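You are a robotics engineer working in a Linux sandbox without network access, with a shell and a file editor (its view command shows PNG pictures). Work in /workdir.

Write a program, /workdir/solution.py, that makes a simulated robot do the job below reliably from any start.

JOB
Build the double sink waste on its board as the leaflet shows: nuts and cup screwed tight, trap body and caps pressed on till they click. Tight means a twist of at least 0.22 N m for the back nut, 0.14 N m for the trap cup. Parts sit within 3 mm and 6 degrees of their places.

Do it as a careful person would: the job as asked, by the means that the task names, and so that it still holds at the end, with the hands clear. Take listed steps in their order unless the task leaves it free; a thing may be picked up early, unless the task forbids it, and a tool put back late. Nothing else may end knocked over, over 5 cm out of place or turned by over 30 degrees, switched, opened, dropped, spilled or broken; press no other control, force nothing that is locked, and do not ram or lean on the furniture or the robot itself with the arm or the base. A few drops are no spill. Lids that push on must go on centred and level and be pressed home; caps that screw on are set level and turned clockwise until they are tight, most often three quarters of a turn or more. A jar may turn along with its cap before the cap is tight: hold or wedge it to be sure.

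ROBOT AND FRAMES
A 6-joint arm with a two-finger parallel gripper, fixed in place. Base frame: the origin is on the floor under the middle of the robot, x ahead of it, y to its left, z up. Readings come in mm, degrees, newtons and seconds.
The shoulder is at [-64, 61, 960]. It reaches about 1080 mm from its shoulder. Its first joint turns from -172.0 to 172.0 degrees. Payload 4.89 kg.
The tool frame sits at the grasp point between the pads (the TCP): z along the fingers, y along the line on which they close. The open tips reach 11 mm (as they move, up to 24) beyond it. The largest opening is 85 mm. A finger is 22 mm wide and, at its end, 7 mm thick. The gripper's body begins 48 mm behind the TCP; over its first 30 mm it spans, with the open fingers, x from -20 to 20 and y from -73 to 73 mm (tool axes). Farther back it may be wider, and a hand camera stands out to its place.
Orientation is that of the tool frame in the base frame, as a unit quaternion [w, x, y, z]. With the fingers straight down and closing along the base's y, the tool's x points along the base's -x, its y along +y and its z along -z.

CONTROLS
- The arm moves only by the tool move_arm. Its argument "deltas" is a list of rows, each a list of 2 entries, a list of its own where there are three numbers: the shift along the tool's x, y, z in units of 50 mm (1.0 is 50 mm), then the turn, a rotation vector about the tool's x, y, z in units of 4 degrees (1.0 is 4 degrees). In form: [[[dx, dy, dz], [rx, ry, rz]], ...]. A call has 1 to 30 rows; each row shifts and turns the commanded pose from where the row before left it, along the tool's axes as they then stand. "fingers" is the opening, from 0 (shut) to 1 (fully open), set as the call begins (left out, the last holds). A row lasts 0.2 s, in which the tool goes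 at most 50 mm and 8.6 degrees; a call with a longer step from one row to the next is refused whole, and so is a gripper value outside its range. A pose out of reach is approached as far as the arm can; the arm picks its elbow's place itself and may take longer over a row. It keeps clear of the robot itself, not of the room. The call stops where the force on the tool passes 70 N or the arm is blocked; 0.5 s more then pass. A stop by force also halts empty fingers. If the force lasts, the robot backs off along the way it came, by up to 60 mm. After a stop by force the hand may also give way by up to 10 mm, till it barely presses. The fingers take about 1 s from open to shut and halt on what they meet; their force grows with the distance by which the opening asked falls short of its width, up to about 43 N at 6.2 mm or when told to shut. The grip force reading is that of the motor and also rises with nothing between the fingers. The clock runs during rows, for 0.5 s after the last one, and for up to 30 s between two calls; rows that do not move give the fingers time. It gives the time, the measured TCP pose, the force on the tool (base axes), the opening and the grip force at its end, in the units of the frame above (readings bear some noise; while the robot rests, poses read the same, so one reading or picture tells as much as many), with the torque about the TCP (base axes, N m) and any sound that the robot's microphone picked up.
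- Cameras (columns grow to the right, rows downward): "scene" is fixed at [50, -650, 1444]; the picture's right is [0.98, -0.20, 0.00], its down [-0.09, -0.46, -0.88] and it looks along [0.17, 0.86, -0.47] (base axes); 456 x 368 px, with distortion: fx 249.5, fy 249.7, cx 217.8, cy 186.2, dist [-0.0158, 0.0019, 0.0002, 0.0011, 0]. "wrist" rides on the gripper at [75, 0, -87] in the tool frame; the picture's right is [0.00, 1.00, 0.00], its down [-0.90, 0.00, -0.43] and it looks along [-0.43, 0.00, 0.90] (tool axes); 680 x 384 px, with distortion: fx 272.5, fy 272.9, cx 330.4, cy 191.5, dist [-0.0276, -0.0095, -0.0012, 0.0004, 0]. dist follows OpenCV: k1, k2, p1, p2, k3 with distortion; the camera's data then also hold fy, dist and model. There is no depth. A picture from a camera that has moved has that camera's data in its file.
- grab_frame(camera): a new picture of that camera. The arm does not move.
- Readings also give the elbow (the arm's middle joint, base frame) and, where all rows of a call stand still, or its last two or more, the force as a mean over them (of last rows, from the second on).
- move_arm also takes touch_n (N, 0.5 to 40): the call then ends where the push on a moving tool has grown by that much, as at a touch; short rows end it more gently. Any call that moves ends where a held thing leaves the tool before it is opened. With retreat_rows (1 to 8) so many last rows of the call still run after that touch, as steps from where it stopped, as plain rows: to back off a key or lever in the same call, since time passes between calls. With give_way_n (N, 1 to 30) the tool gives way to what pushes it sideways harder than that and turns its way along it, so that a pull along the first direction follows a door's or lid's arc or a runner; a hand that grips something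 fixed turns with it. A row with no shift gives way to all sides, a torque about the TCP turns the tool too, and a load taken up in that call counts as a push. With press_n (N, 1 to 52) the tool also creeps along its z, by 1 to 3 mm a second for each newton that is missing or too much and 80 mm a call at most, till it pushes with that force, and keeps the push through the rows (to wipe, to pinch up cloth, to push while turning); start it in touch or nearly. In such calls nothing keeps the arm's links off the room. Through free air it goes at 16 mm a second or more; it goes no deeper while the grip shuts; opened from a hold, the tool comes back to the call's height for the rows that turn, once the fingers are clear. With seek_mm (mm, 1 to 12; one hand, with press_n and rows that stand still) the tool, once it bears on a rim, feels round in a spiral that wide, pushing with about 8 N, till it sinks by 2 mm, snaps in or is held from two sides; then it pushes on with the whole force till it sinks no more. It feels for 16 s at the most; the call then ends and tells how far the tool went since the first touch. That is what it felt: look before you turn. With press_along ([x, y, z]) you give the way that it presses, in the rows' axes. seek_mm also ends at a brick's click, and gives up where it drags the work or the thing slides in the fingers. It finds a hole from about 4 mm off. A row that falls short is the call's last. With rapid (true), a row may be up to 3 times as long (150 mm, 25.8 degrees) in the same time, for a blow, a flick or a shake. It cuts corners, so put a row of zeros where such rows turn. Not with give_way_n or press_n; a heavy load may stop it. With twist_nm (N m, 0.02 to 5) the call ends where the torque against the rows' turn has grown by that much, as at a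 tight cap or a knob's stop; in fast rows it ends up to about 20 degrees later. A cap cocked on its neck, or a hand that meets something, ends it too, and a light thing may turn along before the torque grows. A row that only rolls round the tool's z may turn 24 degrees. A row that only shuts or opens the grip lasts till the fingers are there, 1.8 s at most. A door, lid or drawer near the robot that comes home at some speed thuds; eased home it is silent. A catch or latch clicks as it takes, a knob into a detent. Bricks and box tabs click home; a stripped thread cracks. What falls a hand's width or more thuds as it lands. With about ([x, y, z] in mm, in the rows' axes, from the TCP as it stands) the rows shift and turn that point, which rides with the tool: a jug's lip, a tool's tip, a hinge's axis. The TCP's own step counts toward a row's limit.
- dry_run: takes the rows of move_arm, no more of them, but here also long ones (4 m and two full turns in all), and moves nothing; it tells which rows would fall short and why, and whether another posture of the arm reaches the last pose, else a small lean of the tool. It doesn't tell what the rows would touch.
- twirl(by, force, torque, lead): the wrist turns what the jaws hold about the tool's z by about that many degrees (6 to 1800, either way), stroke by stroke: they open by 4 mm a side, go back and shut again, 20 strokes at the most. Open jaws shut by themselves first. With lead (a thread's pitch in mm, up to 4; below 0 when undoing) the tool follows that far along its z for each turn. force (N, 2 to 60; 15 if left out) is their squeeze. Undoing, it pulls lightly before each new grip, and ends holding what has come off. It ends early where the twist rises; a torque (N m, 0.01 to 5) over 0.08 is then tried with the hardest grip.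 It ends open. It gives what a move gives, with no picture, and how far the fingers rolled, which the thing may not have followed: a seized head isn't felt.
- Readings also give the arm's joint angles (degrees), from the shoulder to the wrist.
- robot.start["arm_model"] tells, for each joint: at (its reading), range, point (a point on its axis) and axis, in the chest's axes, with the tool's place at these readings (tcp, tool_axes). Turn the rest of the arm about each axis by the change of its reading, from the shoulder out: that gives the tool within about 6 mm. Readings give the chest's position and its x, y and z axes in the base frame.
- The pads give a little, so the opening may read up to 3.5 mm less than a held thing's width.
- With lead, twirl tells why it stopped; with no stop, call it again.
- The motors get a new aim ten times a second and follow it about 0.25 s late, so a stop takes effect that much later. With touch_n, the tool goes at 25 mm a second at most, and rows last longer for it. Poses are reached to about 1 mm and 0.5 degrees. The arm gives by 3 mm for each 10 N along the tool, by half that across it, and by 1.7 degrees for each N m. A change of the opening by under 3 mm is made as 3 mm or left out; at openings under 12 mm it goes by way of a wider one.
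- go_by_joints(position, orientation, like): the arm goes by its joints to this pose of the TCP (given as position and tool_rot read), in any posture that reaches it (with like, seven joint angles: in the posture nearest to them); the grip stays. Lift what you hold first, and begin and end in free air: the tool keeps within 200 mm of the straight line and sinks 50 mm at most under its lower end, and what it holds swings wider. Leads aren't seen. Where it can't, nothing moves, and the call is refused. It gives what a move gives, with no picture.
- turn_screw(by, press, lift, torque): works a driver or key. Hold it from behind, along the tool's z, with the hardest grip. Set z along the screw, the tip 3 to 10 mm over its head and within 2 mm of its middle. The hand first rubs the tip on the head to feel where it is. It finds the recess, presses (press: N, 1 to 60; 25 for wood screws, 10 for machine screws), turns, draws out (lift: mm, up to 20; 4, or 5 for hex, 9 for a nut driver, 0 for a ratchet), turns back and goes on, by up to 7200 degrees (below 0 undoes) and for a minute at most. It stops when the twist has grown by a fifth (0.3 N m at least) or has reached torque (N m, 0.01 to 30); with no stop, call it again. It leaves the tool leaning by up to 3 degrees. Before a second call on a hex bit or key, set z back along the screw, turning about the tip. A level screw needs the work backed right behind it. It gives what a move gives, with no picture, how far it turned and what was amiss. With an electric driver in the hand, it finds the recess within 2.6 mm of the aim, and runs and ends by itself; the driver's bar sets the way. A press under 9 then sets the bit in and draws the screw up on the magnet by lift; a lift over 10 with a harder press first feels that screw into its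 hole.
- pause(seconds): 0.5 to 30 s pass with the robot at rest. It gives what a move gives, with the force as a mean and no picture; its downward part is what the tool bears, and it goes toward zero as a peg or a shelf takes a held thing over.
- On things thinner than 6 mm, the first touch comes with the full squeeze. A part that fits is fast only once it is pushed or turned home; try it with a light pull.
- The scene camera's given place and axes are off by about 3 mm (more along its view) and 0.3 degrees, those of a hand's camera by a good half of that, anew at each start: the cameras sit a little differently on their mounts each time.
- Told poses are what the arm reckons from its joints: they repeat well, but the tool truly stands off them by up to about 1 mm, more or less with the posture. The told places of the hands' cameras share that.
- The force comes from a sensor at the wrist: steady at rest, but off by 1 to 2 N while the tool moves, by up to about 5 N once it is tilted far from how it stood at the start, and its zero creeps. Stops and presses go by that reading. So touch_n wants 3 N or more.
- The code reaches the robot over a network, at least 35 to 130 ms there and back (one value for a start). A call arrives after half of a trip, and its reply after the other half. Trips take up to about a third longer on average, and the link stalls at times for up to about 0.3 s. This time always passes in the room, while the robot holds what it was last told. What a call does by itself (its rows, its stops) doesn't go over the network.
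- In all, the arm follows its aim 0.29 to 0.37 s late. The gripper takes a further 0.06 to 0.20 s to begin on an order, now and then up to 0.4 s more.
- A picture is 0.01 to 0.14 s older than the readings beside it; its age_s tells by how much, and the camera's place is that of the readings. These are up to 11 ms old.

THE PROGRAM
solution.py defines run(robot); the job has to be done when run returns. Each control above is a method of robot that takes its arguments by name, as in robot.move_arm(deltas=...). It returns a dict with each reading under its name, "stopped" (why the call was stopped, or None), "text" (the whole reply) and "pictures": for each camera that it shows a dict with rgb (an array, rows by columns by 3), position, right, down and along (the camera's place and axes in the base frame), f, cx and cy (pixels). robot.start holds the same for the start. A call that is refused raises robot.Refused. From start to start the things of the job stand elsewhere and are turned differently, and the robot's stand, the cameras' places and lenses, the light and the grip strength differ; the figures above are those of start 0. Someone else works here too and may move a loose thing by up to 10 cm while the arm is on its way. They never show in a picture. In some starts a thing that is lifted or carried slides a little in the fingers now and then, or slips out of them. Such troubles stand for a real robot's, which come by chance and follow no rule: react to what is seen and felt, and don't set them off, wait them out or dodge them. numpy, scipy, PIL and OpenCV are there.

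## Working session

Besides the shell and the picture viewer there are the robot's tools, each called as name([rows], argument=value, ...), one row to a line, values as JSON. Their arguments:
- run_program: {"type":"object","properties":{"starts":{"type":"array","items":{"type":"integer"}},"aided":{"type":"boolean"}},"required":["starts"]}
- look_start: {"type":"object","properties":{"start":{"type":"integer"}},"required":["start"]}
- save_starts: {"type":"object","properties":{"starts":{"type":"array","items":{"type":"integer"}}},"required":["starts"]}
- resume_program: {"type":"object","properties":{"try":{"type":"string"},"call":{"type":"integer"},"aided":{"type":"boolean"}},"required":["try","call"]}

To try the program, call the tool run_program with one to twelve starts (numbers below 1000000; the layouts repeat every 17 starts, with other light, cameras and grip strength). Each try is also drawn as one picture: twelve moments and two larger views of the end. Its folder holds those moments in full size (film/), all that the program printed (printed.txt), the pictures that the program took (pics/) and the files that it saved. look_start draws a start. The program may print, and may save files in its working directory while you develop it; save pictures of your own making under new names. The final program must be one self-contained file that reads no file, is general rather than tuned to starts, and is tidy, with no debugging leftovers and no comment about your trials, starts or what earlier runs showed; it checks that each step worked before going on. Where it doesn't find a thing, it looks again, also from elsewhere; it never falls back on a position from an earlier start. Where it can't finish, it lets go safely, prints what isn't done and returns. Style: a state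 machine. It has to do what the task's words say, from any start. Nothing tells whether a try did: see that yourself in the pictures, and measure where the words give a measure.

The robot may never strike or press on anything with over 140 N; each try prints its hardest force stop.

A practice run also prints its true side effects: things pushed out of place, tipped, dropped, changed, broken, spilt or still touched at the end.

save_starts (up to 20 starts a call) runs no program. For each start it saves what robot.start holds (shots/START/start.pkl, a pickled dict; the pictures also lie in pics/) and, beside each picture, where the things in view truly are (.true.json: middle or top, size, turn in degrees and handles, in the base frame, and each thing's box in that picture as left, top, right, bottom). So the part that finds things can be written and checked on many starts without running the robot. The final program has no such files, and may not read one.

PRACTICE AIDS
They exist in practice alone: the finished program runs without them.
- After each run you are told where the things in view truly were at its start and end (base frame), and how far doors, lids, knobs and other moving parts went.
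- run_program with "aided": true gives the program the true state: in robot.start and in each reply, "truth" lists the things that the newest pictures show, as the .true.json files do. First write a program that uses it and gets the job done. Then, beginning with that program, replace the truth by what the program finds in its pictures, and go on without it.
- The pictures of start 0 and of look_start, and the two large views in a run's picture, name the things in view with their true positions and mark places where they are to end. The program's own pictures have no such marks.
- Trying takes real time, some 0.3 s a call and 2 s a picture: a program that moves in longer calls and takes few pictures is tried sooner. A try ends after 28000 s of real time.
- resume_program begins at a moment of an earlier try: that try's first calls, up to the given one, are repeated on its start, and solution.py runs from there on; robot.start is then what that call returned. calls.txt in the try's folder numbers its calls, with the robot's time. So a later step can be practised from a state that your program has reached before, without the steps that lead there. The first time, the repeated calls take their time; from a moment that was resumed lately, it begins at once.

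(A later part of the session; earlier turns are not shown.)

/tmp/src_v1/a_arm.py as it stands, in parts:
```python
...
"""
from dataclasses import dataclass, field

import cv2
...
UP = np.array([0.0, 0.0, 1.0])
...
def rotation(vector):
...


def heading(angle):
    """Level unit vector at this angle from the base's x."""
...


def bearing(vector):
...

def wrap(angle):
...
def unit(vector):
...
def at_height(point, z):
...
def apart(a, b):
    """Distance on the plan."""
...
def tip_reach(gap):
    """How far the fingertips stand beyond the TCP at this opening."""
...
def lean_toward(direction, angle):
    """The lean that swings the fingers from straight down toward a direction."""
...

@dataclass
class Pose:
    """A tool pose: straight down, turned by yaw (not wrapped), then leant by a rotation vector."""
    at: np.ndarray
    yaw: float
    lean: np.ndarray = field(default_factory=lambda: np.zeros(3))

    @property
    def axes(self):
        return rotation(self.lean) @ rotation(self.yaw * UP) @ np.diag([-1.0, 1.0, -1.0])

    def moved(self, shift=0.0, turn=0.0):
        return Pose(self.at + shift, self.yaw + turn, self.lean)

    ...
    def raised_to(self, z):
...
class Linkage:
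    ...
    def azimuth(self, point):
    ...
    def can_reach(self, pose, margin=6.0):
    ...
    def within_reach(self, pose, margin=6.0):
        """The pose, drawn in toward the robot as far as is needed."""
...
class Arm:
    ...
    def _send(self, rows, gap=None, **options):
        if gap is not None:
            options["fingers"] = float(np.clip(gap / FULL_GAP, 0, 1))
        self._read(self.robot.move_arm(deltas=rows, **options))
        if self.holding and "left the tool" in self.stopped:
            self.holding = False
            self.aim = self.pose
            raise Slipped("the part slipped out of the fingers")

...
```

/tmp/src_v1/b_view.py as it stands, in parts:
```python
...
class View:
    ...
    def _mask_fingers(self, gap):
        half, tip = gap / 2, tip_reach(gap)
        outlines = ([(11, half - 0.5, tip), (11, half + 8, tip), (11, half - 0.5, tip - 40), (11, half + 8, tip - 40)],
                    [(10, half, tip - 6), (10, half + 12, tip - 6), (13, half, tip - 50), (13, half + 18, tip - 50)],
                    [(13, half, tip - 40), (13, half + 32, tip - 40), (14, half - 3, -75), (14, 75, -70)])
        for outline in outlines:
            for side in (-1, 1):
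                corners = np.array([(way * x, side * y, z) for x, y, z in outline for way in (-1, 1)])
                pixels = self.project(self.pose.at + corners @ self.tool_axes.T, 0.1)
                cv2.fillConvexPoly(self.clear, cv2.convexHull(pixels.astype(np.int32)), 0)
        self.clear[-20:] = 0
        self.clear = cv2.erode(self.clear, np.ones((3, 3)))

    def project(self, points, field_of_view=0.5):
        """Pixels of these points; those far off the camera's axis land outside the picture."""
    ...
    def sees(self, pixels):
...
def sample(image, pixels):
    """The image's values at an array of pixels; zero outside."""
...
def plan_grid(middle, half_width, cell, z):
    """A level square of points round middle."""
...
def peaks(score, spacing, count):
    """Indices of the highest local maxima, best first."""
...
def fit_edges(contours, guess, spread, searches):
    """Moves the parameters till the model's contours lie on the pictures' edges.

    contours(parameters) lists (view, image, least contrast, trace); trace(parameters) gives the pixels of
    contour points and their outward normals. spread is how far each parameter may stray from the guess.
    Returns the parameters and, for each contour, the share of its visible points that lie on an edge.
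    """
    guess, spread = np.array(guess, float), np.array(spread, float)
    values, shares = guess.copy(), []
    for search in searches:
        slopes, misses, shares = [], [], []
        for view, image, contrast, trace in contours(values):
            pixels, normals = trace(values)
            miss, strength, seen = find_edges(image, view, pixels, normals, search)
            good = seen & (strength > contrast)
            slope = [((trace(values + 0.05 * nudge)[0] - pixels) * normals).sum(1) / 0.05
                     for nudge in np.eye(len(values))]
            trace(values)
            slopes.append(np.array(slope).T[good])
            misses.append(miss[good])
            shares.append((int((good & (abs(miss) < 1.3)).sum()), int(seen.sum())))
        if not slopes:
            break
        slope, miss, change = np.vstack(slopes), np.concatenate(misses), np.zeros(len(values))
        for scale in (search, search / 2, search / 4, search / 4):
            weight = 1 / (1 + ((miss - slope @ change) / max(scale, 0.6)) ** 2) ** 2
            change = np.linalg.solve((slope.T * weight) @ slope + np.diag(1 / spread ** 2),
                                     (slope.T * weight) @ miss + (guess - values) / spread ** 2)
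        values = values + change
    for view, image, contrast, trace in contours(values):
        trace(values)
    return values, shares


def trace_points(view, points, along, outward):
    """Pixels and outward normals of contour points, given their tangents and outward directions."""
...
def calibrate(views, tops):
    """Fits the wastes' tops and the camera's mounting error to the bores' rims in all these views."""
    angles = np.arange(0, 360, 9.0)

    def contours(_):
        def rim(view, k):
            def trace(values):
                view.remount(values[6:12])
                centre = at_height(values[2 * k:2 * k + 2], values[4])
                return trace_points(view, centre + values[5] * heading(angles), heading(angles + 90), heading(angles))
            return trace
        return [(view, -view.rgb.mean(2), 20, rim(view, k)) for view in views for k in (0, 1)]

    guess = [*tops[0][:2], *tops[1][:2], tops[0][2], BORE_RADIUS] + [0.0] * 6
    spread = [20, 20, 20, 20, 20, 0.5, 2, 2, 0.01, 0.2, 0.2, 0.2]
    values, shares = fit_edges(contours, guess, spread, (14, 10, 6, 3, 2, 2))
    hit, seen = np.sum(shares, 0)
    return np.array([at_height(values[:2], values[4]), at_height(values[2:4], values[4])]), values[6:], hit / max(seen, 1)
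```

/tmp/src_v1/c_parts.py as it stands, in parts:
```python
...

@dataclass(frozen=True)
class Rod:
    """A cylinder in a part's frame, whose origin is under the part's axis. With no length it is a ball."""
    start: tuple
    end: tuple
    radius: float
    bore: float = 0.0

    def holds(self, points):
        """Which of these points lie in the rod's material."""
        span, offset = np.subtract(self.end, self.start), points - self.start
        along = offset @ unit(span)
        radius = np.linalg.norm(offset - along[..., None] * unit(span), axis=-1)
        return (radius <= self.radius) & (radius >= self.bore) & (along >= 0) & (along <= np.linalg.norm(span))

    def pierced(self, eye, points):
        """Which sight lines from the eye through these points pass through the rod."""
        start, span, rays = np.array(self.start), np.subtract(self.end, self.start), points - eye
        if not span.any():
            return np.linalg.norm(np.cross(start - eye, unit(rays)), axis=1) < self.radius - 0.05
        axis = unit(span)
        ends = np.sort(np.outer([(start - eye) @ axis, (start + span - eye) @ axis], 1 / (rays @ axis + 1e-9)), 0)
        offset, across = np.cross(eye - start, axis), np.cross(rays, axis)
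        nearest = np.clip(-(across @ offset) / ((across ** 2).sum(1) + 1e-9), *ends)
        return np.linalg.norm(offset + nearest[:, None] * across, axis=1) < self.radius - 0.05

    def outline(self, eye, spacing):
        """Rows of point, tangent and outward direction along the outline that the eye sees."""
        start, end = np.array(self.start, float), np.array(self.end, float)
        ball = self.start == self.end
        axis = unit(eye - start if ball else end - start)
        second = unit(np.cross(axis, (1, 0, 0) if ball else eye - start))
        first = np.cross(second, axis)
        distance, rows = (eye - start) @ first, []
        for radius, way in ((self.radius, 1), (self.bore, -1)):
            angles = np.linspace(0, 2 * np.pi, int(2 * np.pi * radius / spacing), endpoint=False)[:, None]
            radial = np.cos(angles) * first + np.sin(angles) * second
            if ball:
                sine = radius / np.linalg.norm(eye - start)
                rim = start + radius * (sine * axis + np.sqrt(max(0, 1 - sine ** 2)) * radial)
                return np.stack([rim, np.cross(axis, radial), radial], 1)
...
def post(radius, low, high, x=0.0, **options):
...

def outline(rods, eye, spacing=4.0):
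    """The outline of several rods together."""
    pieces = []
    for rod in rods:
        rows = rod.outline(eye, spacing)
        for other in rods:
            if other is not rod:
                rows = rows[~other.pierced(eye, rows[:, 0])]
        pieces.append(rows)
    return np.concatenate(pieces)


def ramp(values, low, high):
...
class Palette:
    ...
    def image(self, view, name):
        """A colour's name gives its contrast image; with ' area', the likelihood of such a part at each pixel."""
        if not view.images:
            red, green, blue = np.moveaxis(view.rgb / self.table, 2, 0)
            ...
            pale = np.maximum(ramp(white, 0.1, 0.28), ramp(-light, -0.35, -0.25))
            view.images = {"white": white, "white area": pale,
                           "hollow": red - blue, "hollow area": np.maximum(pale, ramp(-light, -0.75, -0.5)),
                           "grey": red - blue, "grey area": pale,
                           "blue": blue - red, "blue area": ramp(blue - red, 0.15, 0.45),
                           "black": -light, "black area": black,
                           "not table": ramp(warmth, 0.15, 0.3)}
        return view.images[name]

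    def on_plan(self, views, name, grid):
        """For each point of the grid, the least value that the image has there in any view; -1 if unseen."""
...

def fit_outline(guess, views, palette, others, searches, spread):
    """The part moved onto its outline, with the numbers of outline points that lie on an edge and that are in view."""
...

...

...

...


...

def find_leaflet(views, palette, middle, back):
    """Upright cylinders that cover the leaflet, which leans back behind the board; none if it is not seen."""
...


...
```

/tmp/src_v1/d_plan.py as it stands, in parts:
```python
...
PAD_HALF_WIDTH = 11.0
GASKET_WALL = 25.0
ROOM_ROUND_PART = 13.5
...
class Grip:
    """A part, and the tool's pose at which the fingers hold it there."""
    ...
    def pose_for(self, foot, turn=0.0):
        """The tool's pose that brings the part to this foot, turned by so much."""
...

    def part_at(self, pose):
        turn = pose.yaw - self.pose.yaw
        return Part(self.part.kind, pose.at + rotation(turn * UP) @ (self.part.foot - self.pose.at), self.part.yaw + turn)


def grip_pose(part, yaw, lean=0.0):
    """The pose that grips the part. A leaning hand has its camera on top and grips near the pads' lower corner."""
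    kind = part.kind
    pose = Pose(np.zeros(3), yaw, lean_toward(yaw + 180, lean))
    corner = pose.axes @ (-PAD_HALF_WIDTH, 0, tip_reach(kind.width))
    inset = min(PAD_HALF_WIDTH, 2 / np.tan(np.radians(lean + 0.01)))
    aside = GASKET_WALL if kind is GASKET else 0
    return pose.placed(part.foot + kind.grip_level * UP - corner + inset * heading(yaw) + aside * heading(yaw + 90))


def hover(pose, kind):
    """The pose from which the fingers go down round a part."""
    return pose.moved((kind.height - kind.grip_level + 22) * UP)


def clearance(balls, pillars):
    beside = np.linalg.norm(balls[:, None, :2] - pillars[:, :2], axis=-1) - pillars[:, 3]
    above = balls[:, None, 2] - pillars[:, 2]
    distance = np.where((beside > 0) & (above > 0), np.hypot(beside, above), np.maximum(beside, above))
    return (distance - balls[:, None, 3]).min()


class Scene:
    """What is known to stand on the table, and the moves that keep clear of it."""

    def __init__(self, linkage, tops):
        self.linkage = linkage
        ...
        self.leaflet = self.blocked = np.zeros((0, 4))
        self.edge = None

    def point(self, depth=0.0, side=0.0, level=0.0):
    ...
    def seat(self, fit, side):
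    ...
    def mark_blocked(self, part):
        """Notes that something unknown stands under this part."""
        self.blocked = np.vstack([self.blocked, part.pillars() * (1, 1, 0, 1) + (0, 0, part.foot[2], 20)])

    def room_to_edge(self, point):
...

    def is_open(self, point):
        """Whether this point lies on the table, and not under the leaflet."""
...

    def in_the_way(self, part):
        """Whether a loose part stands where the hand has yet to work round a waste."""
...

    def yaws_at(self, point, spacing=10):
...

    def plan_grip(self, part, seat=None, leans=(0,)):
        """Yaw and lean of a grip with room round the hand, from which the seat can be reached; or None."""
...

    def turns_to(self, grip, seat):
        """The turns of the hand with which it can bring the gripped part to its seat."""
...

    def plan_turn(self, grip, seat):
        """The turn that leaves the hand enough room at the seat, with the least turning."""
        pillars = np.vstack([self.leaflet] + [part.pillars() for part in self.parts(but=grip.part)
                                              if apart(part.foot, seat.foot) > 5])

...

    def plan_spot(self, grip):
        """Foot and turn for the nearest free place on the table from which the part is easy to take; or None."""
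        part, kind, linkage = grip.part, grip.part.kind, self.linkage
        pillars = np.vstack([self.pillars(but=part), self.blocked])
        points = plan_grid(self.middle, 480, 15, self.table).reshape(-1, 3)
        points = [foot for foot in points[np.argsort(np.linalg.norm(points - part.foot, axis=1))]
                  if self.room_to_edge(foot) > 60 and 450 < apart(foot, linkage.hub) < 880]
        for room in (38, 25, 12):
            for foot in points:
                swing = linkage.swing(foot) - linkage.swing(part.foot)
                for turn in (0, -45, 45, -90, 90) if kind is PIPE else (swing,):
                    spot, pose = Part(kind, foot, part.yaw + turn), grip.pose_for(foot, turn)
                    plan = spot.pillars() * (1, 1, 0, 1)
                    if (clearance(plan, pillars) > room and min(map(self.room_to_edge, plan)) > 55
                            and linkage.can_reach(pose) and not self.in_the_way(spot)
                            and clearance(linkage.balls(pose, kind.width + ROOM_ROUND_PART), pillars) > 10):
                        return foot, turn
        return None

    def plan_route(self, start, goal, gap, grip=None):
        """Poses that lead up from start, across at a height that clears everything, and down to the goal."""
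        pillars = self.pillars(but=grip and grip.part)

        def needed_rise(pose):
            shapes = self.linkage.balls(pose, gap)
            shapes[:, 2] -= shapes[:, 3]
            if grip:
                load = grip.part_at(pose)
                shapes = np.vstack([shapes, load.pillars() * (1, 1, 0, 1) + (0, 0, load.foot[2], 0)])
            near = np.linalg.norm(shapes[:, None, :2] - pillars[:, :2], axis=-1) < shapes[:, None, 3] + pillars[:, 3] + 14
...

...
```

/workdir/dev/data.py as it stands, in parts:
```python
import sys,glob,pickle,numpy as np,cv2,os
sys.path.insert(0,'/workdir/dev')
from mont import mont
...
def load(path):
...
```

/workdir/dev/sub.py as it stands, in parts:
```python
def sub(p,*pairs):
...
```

```bash
cd /workdir; cat > /tmp/ed1.py <<'E'
import sys; sys.path.insert(0,'/workdir/dev')
from sub import sub
sub('src/a_arm.py',
('from dataclasses import dataclass, field\n','import copy\nfrom dataclasses import dataclass, field\n'),
('''        if self.holding and "left the tool" in self.stopped:''','''        if self.holding and ("left the tool" in self.stopped or self.gap < 2):'''),
)
sub('src/b_view.py',
('''                pixels = self.project(self.pose.at + corners @ self.tool_axes.T, 0.1)
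                cv2.fillConvexPoly(self.clear, cv2.convexHull(pixels.astype(np.int32)), 0)
        self.clear[-20:] = 0
        self.clear = cv2.erode(self.clear, np.ones((3, 3)))
''','''                self._mask(self.project(self.pose.at + corners @ self.tool_axes.T, 0.1))
        self.clear[-20:] = 0
        self.clear = cv2.erode(self.clear, np.ones((3, 3)))

    def _mask(self, pixels):
        cv2.fillConvexPoly(self.clear, cv2.convexHull(pixels.round().astype(np.int32)), 0)

    def without(self, parts):
        """A copy in which all that these parts cover counts as unseen."""
        view = copy.copy(self)
        view.clear = self.clear.copy()
        for part in parts:
            for rod in part.kind.rods:
                view._mask(self.project(part.to_base(rod.outline(part.from_base(self.eye), 6)[:, 0])))
        return view
'''),
('''    guess, spread = np.array(guess, float), np.array(spread, float)
    values, shares = guess.copy(), []
''','''    basis = np.diag(spread)[np.greater(spread, 0)]
    values, strayed, shares = np.array(guess, float), np.zeros(len(basis)), []
'''),
('''            slope = [((trace(values + 0.05 * nudge)[0] - pixels) * normals).sum(1) / 0.05
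                     for nudge in np.eye(len(values))]
''','''            slope = [((trace(values + 0.01 * nudge)[0] - pixels) * normals).sum(1) / 0.01 for nudge in basis]
'''),
('''np.concatenate(misses), np.zeros(len(values))''','''np.concatenate(misses), np.zeros(len(basis))'''),
('''            change = np.linalg.solve((slope.T * weight) @ slope + np.diag(1 / spread ** 2),
                                     (slope.T * weight) @ miss + (guess - values) / spread ** 2)
        values = values + change
    for view, image, contrast, trace in contours(values):
        trace(values)
    return values, shares
''','''            change = np.linalg.solve((slope.T * weight) @ slope + np.eye(len(basis)), (slope.T * weight) @ miss - strayed)
        values, strayed = values + change @ basis, strayed + change
    return values, hit, in_view
'''),
('''np.zeros(len(basis)), []
    for search in searches:
        slopes, misses, shares = [], [], []''','''np.zeros(len(basis))
    for search in searches:
        slopes, misses, hit, in_view = [], [], 0, 0'''),
('''            trace(values)
            slopes.append''','''            slopes.append'''),
('''            shares.append((int((good & (abs(miss) < 1.3)).sum()), int(seen.sum())))''',
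'''            hit, in_view = hit + (good & (abs(miss) < 1.3)).sum(), in_view + seen.sum()'''),
('''    Returns the parameters and, for each contour, the share of its visible points that lie on an edge.''',
'''    Returns the parameters, and how many contour points lie on an edge and how many are in view.'''),
('''[20, 20, 20, 20, 20, 0.5, 2, 2, 0.01, 0.2, 0.2, 0.2]
    values, shares = fit_edges(contours, guess, spread, (14, 10, 6, 3, 2, 2))
    hit, seen = np.sum(shares, 0)
''','''[20, 20, 20, 20, 20, 0.5, 2, 2, 0, 0.2, 0.2, 0.2]
    values, hit, seen = fit_edges(contours, guess, spread, (14, 10, 6, 3, 2, 2))
'''),
)
s=open('/workdir/src/c_parts.py').read()
a=s.index('@dataclass(frozen=True)\nclass Kind'); b=s.index('def outline(rods')
s=s[:a]+'''@dataclass(frozen=True)
class Kind:
    """A kind of part. It is gripped where it is width across, with the fingertips at grip_level."""
    name: str
    count: int
    colour: str
    rods: tuple
    height: float
    radius: float
    width: float
    grip_level: float
    period: float = 0.0         # the turn after which it is the same again; 0 if it is round
    blind: bool = False         # shut at its top and open at its foot
    top: tuple = ()             # rods that show better than the whole while it stands
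    falls: tuple = ((90, 0),)   # tilt and spin of the other ways in which it comes to rest


def pipe_half(side):
    elbow = [post(20.3, z, z, side * x) for x, z in ((95, 46), (102.5, 44), (108, 38.5), (110, 31))]
    return (post(25.3, 2, 23.3, side * 110), post(8.9, 60, 84.5, side * 68), *elbow)


GASKET = Kind("gasket", 2, "black", (post(29.8, 0, 7.7, bore=23.5),), 8, 29, 7.5, 2.0, falls=())
NUT = Kind("back nut", 2, "white", (post(29.5, 2, 14.7, bore=23.3),), 15, 29, 57.5, 4.0)
SEAL = Kind("seal ring", 2, "blue", (post(26, 0, 7.9, bore=20.1),), 8, 26, 51, 2.0, falls=())
CAP = Kind("blanking cap", 2, "grey", (post(13.5, 0.5, 17.2),), 18, 13.5, 27, 4.0,
           blind=True, top=(post(13.5, 16.9, 17.2),))
TUBE = Kind("dip tube", 1, "hollow", (post(14.2, 0, 46),), 46, 14, 28, 32.0, top=(post(14.2, 45.8, 46.1, bore=11),))
CUP = Kind("trap cup", 1, "white", (post(29.1, 1.5, 45.5),), 49, 29, 58.3, 25.0, blind=True)
BODY = Kind("trap body", 1, "white",
            (post(28.9, 24, 56.5), post(26, 1.3, 24), post(25.1, 56.5, 68.3), Rod((20, 0, 41.5), (57.3, 0, 41.5), 15)),
            68, 29, 49.5, 59.0, period=360, falls=((90, -14), (90, 194), (180, 0)))
PIPE = Kind("twin pipe", 1, "white",
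            (Rod((-95, 0, 46), (95, 0, 46), 20.3), post(19.2, 60, 91), *pipe_half(-1), *pipe_half(1)),
            92, 25, 39, 75.0, period=180, falls=((95, 0),))
KINDS = (PIPE, BODY, CUP, GASKET, SEAL, NUT, CAP, TUBE)
WASTE = Kind("waste", 2, "white", (post(42, 18, 22), post(23, 22, 47), post(19.5, 47, 75)), 75, 42, 39, 60.0)
BOARD_LENGTH, BOARD_DEPTH, BOARD_HEIGHT = 330.0, 104.0, 18.0


@dataclass(eq=False)
class Part:
    """A part at its place: its frame is tipped by a rotation, turned by yaw and set at foot."""
    kind: Kind
    foot: np.ndarray
    yaw: float = 0.0
    tipped: np.ndarray = field(default_factory=lambda: np.eye(3))

    @property
    def axes(self):
        return rotation(self.yaw * UP) @ self.tipped

    @property
    def tilt(self):
        return np.degrees(np.arccos(np.clip(self.tipped[2, 2], -1, 1)))

    @property
    def upright(self):
        return self.tilt < 2

    @property
    def centre(self):
        return self.to_base(self.kind.height / 2 * UP)

    @property
    def shown(self):
        return self.upright and self.kind.top or self.kind.rods

    def to_base(self, points):
        return self.foot + np.asarray(points, float) @ self.axes.T

    def from_base(self, points):
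        return (points - self.foot) @ self.axes

    def moved(self, shift=0.0, turn=0.0, tip=(0, 0, 0)):
        """The part shifted, and turned and tipped about its centre."""
        part = Part(self.kind, self.foot, self.yaw + turn, rotation(tip) @ self.tipped)
        part.foot = self.foot + self.centre - part.centre + shift
        return part

    def turned_over(self):
        return self.moved(tip=180 * self.tipped[:, 0])

    def resting_on(self, level):
        return self.moved((level - self.bottom) * UP)

    def _spines(self):
        """For each rod: its ends, the higher one first, how far it bulges above and below them, and its radius."""
        for rod in self.kind.rods:
            ends = self.to_base([rod.start, rod.end])
            slope = unit(ends[1] - ends[0])[2]
            yield ends[::-1] if slope > 0 else ends, rod.radius * np.sqrt(max(0, 1 - slope ** 2)), rod.radius

    @property
    def bottom(self):
        return self.foot[2] if self.upright else min(ends[1, 2] - bulge for ends, bulge, _ in self._spines())

    @property
    def summit(self):
        return self.foot[2] + self.kind.height if self.upright else self.pillars()[:, 2].max()

    def pillars(self):
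        """Upright cylinders (x, y, top, radius) that cover the part."""
        return np.array([(*(point + bulge * UP), radius) for ends, bulge, radius in self._spines()
                         for point in np.linspace(*ends, int(1.9 + apart(*ends) / 15))])


'''+s[b:]
a=s.index('def fit_outline'); b=s.index('def find_leaflet')
s=s[:a]+'''def fit_outline(guess, views, palette, searches, plan=15, height=0, turn=15, tilt=0):
    """The part moved onto its outline, with the numbers of outline points that lie on an edge and that are in view.

    plan, height, turn and tilt tell how far it may stray from the guess.
    """
    kind = guess.kind
    rods = kind.rods if tilt else guess.shown

    def placed(values):
        return guess.moved(values[:3], values[3], (values[4], values[5], 0))

    def contours(values):
        listed = []
        for view in views:
            def trace(values, view=view, rows=outline(rods, placed(values).from_base(view.eye))):
                part = placed(values)
                turned = rows @ part.axes.T
                pixels, normals = trace_points(view, turned[:, 0] + part.foot, turned[:, 1], turned[:, 2])
                return pixels + values[6] * normals, normals
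            if view.sees(trace(values)[0]).sum() > 5:
                listed.append((view, palette.image(view, kind.colour), palette.CONTRAST[kind.colour], trace))
        return listed

    turn = turn if kind.period or not guess.upright else 0
    values, hit, seen = fit_edges(contours, np.zeros(7), (plan, plan, height, turn, tilt, tilt, 0.25), searches)
    return Sighting(placed(values), hit, seen)


def best_of(sightings):
    return max(sightings, key=lambda sighting: 2 * sighting.hit - sighting.seen)


def fit_part(guess, views, palette, **spread):
    """Fits a part's place to the views; a standing trap body's outlet is sought all round."""
    sighting = fit_outline(guess, views, palette, (8, 5, 3, 2), **spread)
    if guess.kind is BODY and guess.upright:
        best = best_of(fit_outline(sighting.part.moved(turn=turn), views, palette, (7, 3), plan=0, turn=8)
                       for turn in range(-180, 180, 12))
        sighting = fit_outline(best.part, views, palette, (8, 5, 3, 2), **spread)
    return sighting


def match(plan, inside, outside):
    """How much better the plan is filled under inside than under outside, with the pattern at each place."""
    def mean(image, kernel):
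        return cv2.filter2D(image, -1, kernel.astype(np.float32) / kernel.sum(), borderType=cv2.BORDER_CONSTANT)
    return mean(np.maximum(plan, 0), inside) - mean(np.where(plan < 0, 0.3, plan).astype(np.float32), outside)


def guess_places(model, views, palette, half_width, count, least=0.25):
    """The model, shifted and turned to those places round it where the views hint at such a part."""
    kind, rods, cell = model.kind, model.shown, 2.5
    level = model.to_base(np.add(rods[0].start, rods[0].end) / 2)[2]
    grid = plan_grid(model.centre, half_width, cell, level)
    plan = palette.on_plan(views, kind.colour + " area", grid)
    extent = max(apart(pillar, model.centre) + pillar[3] for pillar in model.pillars()) + 10
    patch = plan_grid(model.centre, cell * np.ceil(extent / cell), cell, level)
    turns, scores = np.arange(0, (kind.period or 1) if model.upright else 360, 5 if kind is PIPE else 15), []
    for turn in turns:
        inside = np.any([rod.holds(model.moved(turn=turn).from_base(patch)) for rod in rods], 0)
        if kind is TUBE or not model.upright:
            inside = ndimage.binary_fill_holes(inside)
        margin = cell * ndimage.distance_transform_edt(~inside)
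        scores.append(match(plan, inside, (margin > 3) & (margin < 9)))
    best = np.argmax(scores, 0)
    return [model.moved(at_height(grid[index] - model.centre, 0), turns[best[index]])
            for index in peaks(np.max(scores, 0) - least, 9, count)]


def resting_models(kind, middle):
    """The part in each of the ways in which it may have come to rest at middle, on the table or on the board."""
    parts = [Part(kind, middle, 0.0, rotation((tilt, 0, 0)) @ rotation(spin * UP)) for tilt, spin in ((0, 0), *kind.falls)]
    return [part.moved(middle - part.centre).resting_on(middle[2] + level) for part in parts for level in (0, BOARD_HEIGHT)]


def overlap(part, other):
    """How deep two parts' plans reach into each other; below zero, the room between them."""
    mine, theirs = part.pillars(), other.pillars()
    distance = np.linalg.norm(mine[:, None, :2] - theirs[:, :2], axis=-1)
    return (mine[:, None, 3] + theirs[:, 3] - distance).max()


def find_parts(models, views, palette, half_width, is_open):
    """Sightings of separate parts like these models on open places round them, best first."""
    sightings, found = [], []
    for model in models:
        guesses = [guess for guess in guess_places(model, views, palette, half_width, 150) if is_open(guess)]
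        for guess in guesses[:model.kind.count + 6]:
            near = sorted((view for view in views if view.sees(view.project(guess.centre[None]))[0]),
                          key=lambda view: np.linalg.norm(view.eye - guess.foot))[:4]
            sightings.append(fit_outline(guess, near, palette, (6, 4, 2, 2)))
    for sighting in sorted(sightings, key=lambda sighting: -sighting.share):
        if sighting.share >= 0.3 and all(overlap(sighting.part, other.part) < 8 for other in found):
            found.append(sighting)
    return found


def hollowness(part, views):
    """How much darker than its rim the middle of the part's top looks; None if no view faces it."""
    kind, ring, shades = part.kind, heading(np.arange(0, 360, 15.0)), []
    for view in views:
        rim, middle = (view.project(part.to_base(kind.height * UP + radius * ring))
                       for radius in (kind.radius - 2.2, 0.4 * kind.radius))
        if unit(part.from_base(view.eye) - kind.height * UP)[2] > 0.3 and view.sees(middle).all():
            shades.append(np.log(np.median(sample(view.rgb, rim)) / np.median(sample(view.rgb, middle))))
    return np.median(shades) if shades else None


def fit_any_way(kind, views, palette, middle):
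    """The best sighting of a part near middle that may stand, lie or lean in any way; None if there is none."""
    def free_fit(guess):
        return fit_outline(guess, views, palette, (12, 8, 5, 3, 2, 2), height=10, tilt=20)

    guesses = [guess for model in resting_models(kind, middle) for guess in guess_places(model, views, palette, 90, 1, 0)]
    if not guesses:
        return None
    return best_of(free_fit(guess) for guess in guesses)


'''+s[b:]
s=s.replace('''def outline(rods, eye''','''@dataclass
class Sighting:
    """A part as fitted, with the numbers of its outline's points that lie on an edge and that are in view."""
    part: Part
    hit: int
    seen: int

    @property
    def share(self):
        return self.hit / max(self.seen, 20)


def outline(rods, eye''')
s=s.replace('''            view.images = {"white": white, "white area": pale,
                           "hollow": red - blue, "hollow area": np.maximum(pale, ramp(-light, -0.75, -0.5)),
                           "grey": red - blue, "grey area": pale,
                           "blue": blue - red, "blue area": ramp(blue - red, 0.15, 0.45),
                           "black": -light, "black area": black,
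                           "not table": ramp(warmth, 0.15, 0.3)}
''','''            view.images.update({"white": white, "white area": pale,
                                "hollow": red - blue, "hollow area": np.maximum(pale, ramp(-light, -0.75, -0.5)),
                                "grey": red - blue, "grey area": pale,
                                "blue": blue - red, "blue area": ramp(blue - red, 0.15, 0.45),
                                "black": -light, "black area": black,
                                "not table": ramp(warmth, 0.15, 0.3)})
''')
open('/workdir/src/c_parts.py','w').write(s)
E
python /tmp/ed1.py; sed -n '/^def fit_edges/,/^def trace_points/p' src/b_view.py
```

```text
def fit_edges(contours, guess, spread, searches):
    """Moves the parameters till the model's contours lie on the pictures' edges.

    contours(parameters) lists (view, image, least contrast, trace); trace(parameters) gives the pixels of
    contour points and their outward normals. spread is how far each parameter may stray from the guess.
    Returns the parameters, and how many contour points lie on an edge and how many are in view.
    """
    basis = np.diag(spread)[np.greater(spread, 0)]
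    values, strayed, shares = np.array(guess, float), np.zeros(len(basis))
    for search in searches:
        slopes, misses, hit, in_view = [], [], 0, 0
        for view, image, contrast, trace in contours(values):
            pixels, normals = trace(values)
            miss, strength, seen = find_edges(image, view, pixels, normals, search)
            good = seen & (strength > contrast)
            slope = [((trace(values + 0.01 * nudge)[0] - pixels) * normals).sum(1) / 0.01 for nudge in basis]
            slopes.append(np.array(slope).T[good])
            misses.append(miss[good])
            hit, in_view = hit + (good & (abs(miss) < 1.3)).sum(), in_view + seen.sum()
        if not slopes:
            break
        slope, miss, change = np.vstack(slopes), np.concatenate(misses), np.zeros(len(basis))
        for scale in (search, search / 2, search / 4, search / 4):
            weight = 1 / (1 + ((miss - slope @ change) / max(scale, 0.6)) ** 2) ** 2
            change = np.linalg.solve((slope.T * weight) @ slope + np.eye(len(basis)), (slope.T * weight) @ miss - strayed)
        values, strayed = values + change @ basis, strayed + change
    return values, hit, in_view


def trace_points(view, points, along, outward):
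```

```bash
cd /workdir; cat > /tmp/ed2.py <<'E'
import sys; sys.path.insert(0,'/workdir/dev')
from sub import sub
sub('src/b_view.py',('values, strayed, shares = np','values, strayed = np'))
s=open('/workdir/src/d_plan.py').read()
a=s.index('    def part_at(self, pose):'); b=s.index('def clearance(')
s=s[:a]+'''    def part_at(self, pose):
        turned, yaw = pose.axes @ self.pose.axes.T, self.part.yaw + pose.yaw - self.pose.yaw
        return Part(self.part.kind, pose.at + turned @ (self.part.foot - self.pose.at), yaw,
                    rotation(-yaw * UP) @ turned @ self.part.axes)

    def swung(self, angle, level):
        """This grip after a swing of the hand about its closing line, with the part resting on this level."""
        pose = Pose(self.pose.at, self.pose.yaw, self.pose.lean + lean_toward(self.pose.yaw + 180, angle))
        part = self.part_at(pose)
        return Grip(part.resting_on(level), pose.moved((level - part.bottom) * UP))


def grip_pose(part, yaw, lean=0.0):
    """The pose that grips the part by its nearer end. With a lean above zero the camera is on top."""
    kind, axis = part.kind, part.axes[:, 2]
    pose = Pose(np.zeros(3), yaw, lean_toward(yaw + 180, lean))
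    fingers = pose.axes[:, 2]
    cos, sin = -axis @ fingers, np.linalg.norm(np.cross(axis, fingers))
    depth = kind.height - kind.grip_level - PAD_HALF_WIDTH * sin
    beyond = min(12 * sin, 6, kind.radius - 2.5 - PAD_HALF_WIDTH * abs(cos))
    tips = part.to_base((kind.height - depth if cos > -0.3 else depth) * UP) + beyond * unit(fingers + cos * axis)
    aside = GASKET_WALL if kind is GASKET else 0
    return pose.placed(tips - tip_reach(kind.width) * fingers + aside * heading(yaw + 90))


def hover(pose, part):
    """The pose from which the fingers go down round a part."""
    return pose.raised_to(part.summit + 22 + tip_reach(part.kind.width))


'''+s[b:]
a=s.index('    def is_open(self, point):'); b=s.index('    def in_the_way')
s=s[:a]+'''    def is_open(self, part, overhang=0.0):
        """Whether the part's centre is over the table, and within nothing that is known."""
        centre = part.centre
        return self.room_to_edge(centre) > -overhang and clearance(np.array([(*centre, 2)]), self.pillars()) > 0

    def above_all(self, pose, gap):
        """The pose, drawn in and raised till it is within reach and clear of everything."""
        pillars = self.pillars()
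        while clearance(self.linkage.balls(self.linkage.within_reach(pose), gap), pillars) < 15:
            pose = pose.moved(10 * UP)
        return self.linkage.within_reach(pose)

'''+s[b:]
a=s.index('    def plan_grip('); b=s.index('    def turns_to')
s=s[:a]+'''    def standing_grips(self, part, lean):
        """Yaw, lean and swing of the grips on a standing part that have this lean."""
        if lean:
            outward = self.linkage.azimuth(part.foot)
            return [(outward + way * 180 + skew, lean, 0) for way in (-1, 1) for skew in range(-50, 51, 5)]
        if part.kind is PIPE:
            return [(part.yaw + 90 + half_turn, 0, 0) for half_turn in range(-540, 541, 180)]
        return [(yaw, 0, 0) for yaw in self.yaws_at(part.foot)]

    def righting_grips(self, part, goal):
        """Yaw, lean and swing of the grips with which a toppled part can be swung to this tilt."""
        axis, grips = part.axes[:, 2], []
        if part.tilt < 150:
            yaws = bearing(axis) + np.arange(-540, 541, 180)
        elif part.kind.period:
            yaws = bearing(part.axes[:, 0]) + np.arange(-450, 451, 180)
        else:
            yaws = self.yaws_at(part.foot, 20)
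        for yaw in yaws:
            tilt = np.degrees(np.arctan2(axis @ heading(yaw), axis[2]))
            for swing in {wrap(goal - tilt), wrap(-goal - tilt)}:
                grips += [(yaw, lean, swing) for lean in range(-60, 61, 5) if abs(lean + swing) <= 60]
        return grips

    def can_work_at(self, pose, margin=6.0):
        """Whether the arm gets to this pose at ease, and with all but its fingertips well above the table."""
        inward = -pose.axes[:, 2] @ heading(self.linkage.azimuth(pose.at))
        return self.linkage.can_reach(pose, margin) and inward < 0.5 and self.room_to_table(pose) > 5

    def room_to_table(self, pose):
        balls = self.linkage.balls(pose, 0)
        return (balls[:, 2] - balls[:, 3])[balls[:, 3] > 5].min() - self.table

    def plan_grip(self, part, seat=None, leans=(0,)):
        """Yaw, lean and swing of a grip with room round the hand, from which the seat can be reached; or None."""
        kind, pillars = part.kind, self.pillars(but=part)
        outward = self.linkage.azimuth(part.foot)
        if part.upright:
            choices = (self.standing_grips(part, lean) for lean in leans)
        else:
            choices = (self.righting_grips(part, goal) for goal in (0, 90))
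        for grips in choices:
            options = []
            for yaw, lean, swing in grips:
                grip = Grip(part, grip_pose(part, yaw, lean))
                if not all(self.can_work_at(pose, 2 if lean >= 45 else 6) for pose in (grip.pose, hover(grip.pose, part))):
                    continue
                if seat and kind.period and not self.turns_to(grip, seat):
                    continue
                if swing and self.room_to_table(grip.swung(swing, self.table).pose) < 6:
                    continue
                room = clearance(self.linkage.balls(grip.pose, kind.width + ROOM_ROUND_PART), pillars)
                bother = abs(wrap(yaw - outward - 180 * (lean > 0))) / 40 + max(abs(lean), abs(lean + swing)) / 2
                bother += 20 * sum(abs(wrap(2 * (yaw - failed))) < 50 for failed in self.failed_yaws)
                if room > (8 if lean and part.upright else 1):
                    options.append((min(room, 25) - bother, yaw, lean, swing))
            if options:
                return max(options)[1:]
        return None

'''+s[b:]
a=s.index('    def plan_spot('); b=s.index('    def plan_route')
s=s[:a]+'''    def plan_spot(self, grip):
        """The tool's pose that puts the part on the nearest free place from which it is easy to take; or None."""
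        part, kind, linkage = grip.part, grip.part.kind, self.linkage
        pillars = np.vstack([self.pillars(), self.blocked])
        points = plan_grid(self.middle, 480, 15, part.foot[2]).reshape(-1, 3)
        points = [foot for foot in points[np.argsort(np.linalg.norm(points - part.foot, axis=1))]
                  if self.room_to_edge(foot) > 60 and 450 < apart(foot, linkage.hub) < 880]
        for room in (38, 25, 12):
            for foot in points:
                if clearance(np.array([(*at_height(foot, 0), kind.radius)]), pillars) < room:
                    continue
                for turn in sorted(range(-330, 331, 30), key=abs):
                    pose = grip.pose_for(foot, turn + linkage.swing(foot) - linkage.swing(part.foot))
                    spot = grip.part_at(pose)
                    plan = spot.pillars() * (1, 1, 0, 1)
                    if (clearance(plan, pillars) > room and min(map(self.room_to_edge, plan)) > 55
                            and self.can_work_at(pose) and self.can_work_at(hover(pose, spot))
                            and clearance(linkage.balls(pose, kind.width + ROOM_ROUND_PART), pillars) > 10
                            and not self.in_the_way(spot) and (spot.upright or self.can_right(spot))):
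                        return pose
        return None

    def can_right(self, part):
        plan = self.plan_grip(part)
        return plan is not None and abs(plan[2]) > 45

'''+s[b:]
s=s.replace('''        pillars = self.pillars(but=grip and grip.part)

        def needed_rise''','''        pillars = self.pillars()

        def needed_rise''')
s=s.replace('(0, 0, load.foot[2], 0)','(0, 0, load.bottom, 0)')
s=s.replace('''[part.pillars() for part in self.parts(but=grip.part)
                                              if apart(part.foot, seat.foot) > 5])''','''[part.pillars() for part in self.parts() if apart(part.foot, seat.foot) > 5])''')
s=s.replace("(0, 0, part.foot[2], 20)","(0, 0, part.bottom, 20)")
s=s.replace("        self.edge = None\n","        self.edge, self.failed_yaws = None, []\n")
open('/workdir/src/d_plan.py','w').write(s)
E
python /tmp/ed2.py
```

```text
(no output)
```

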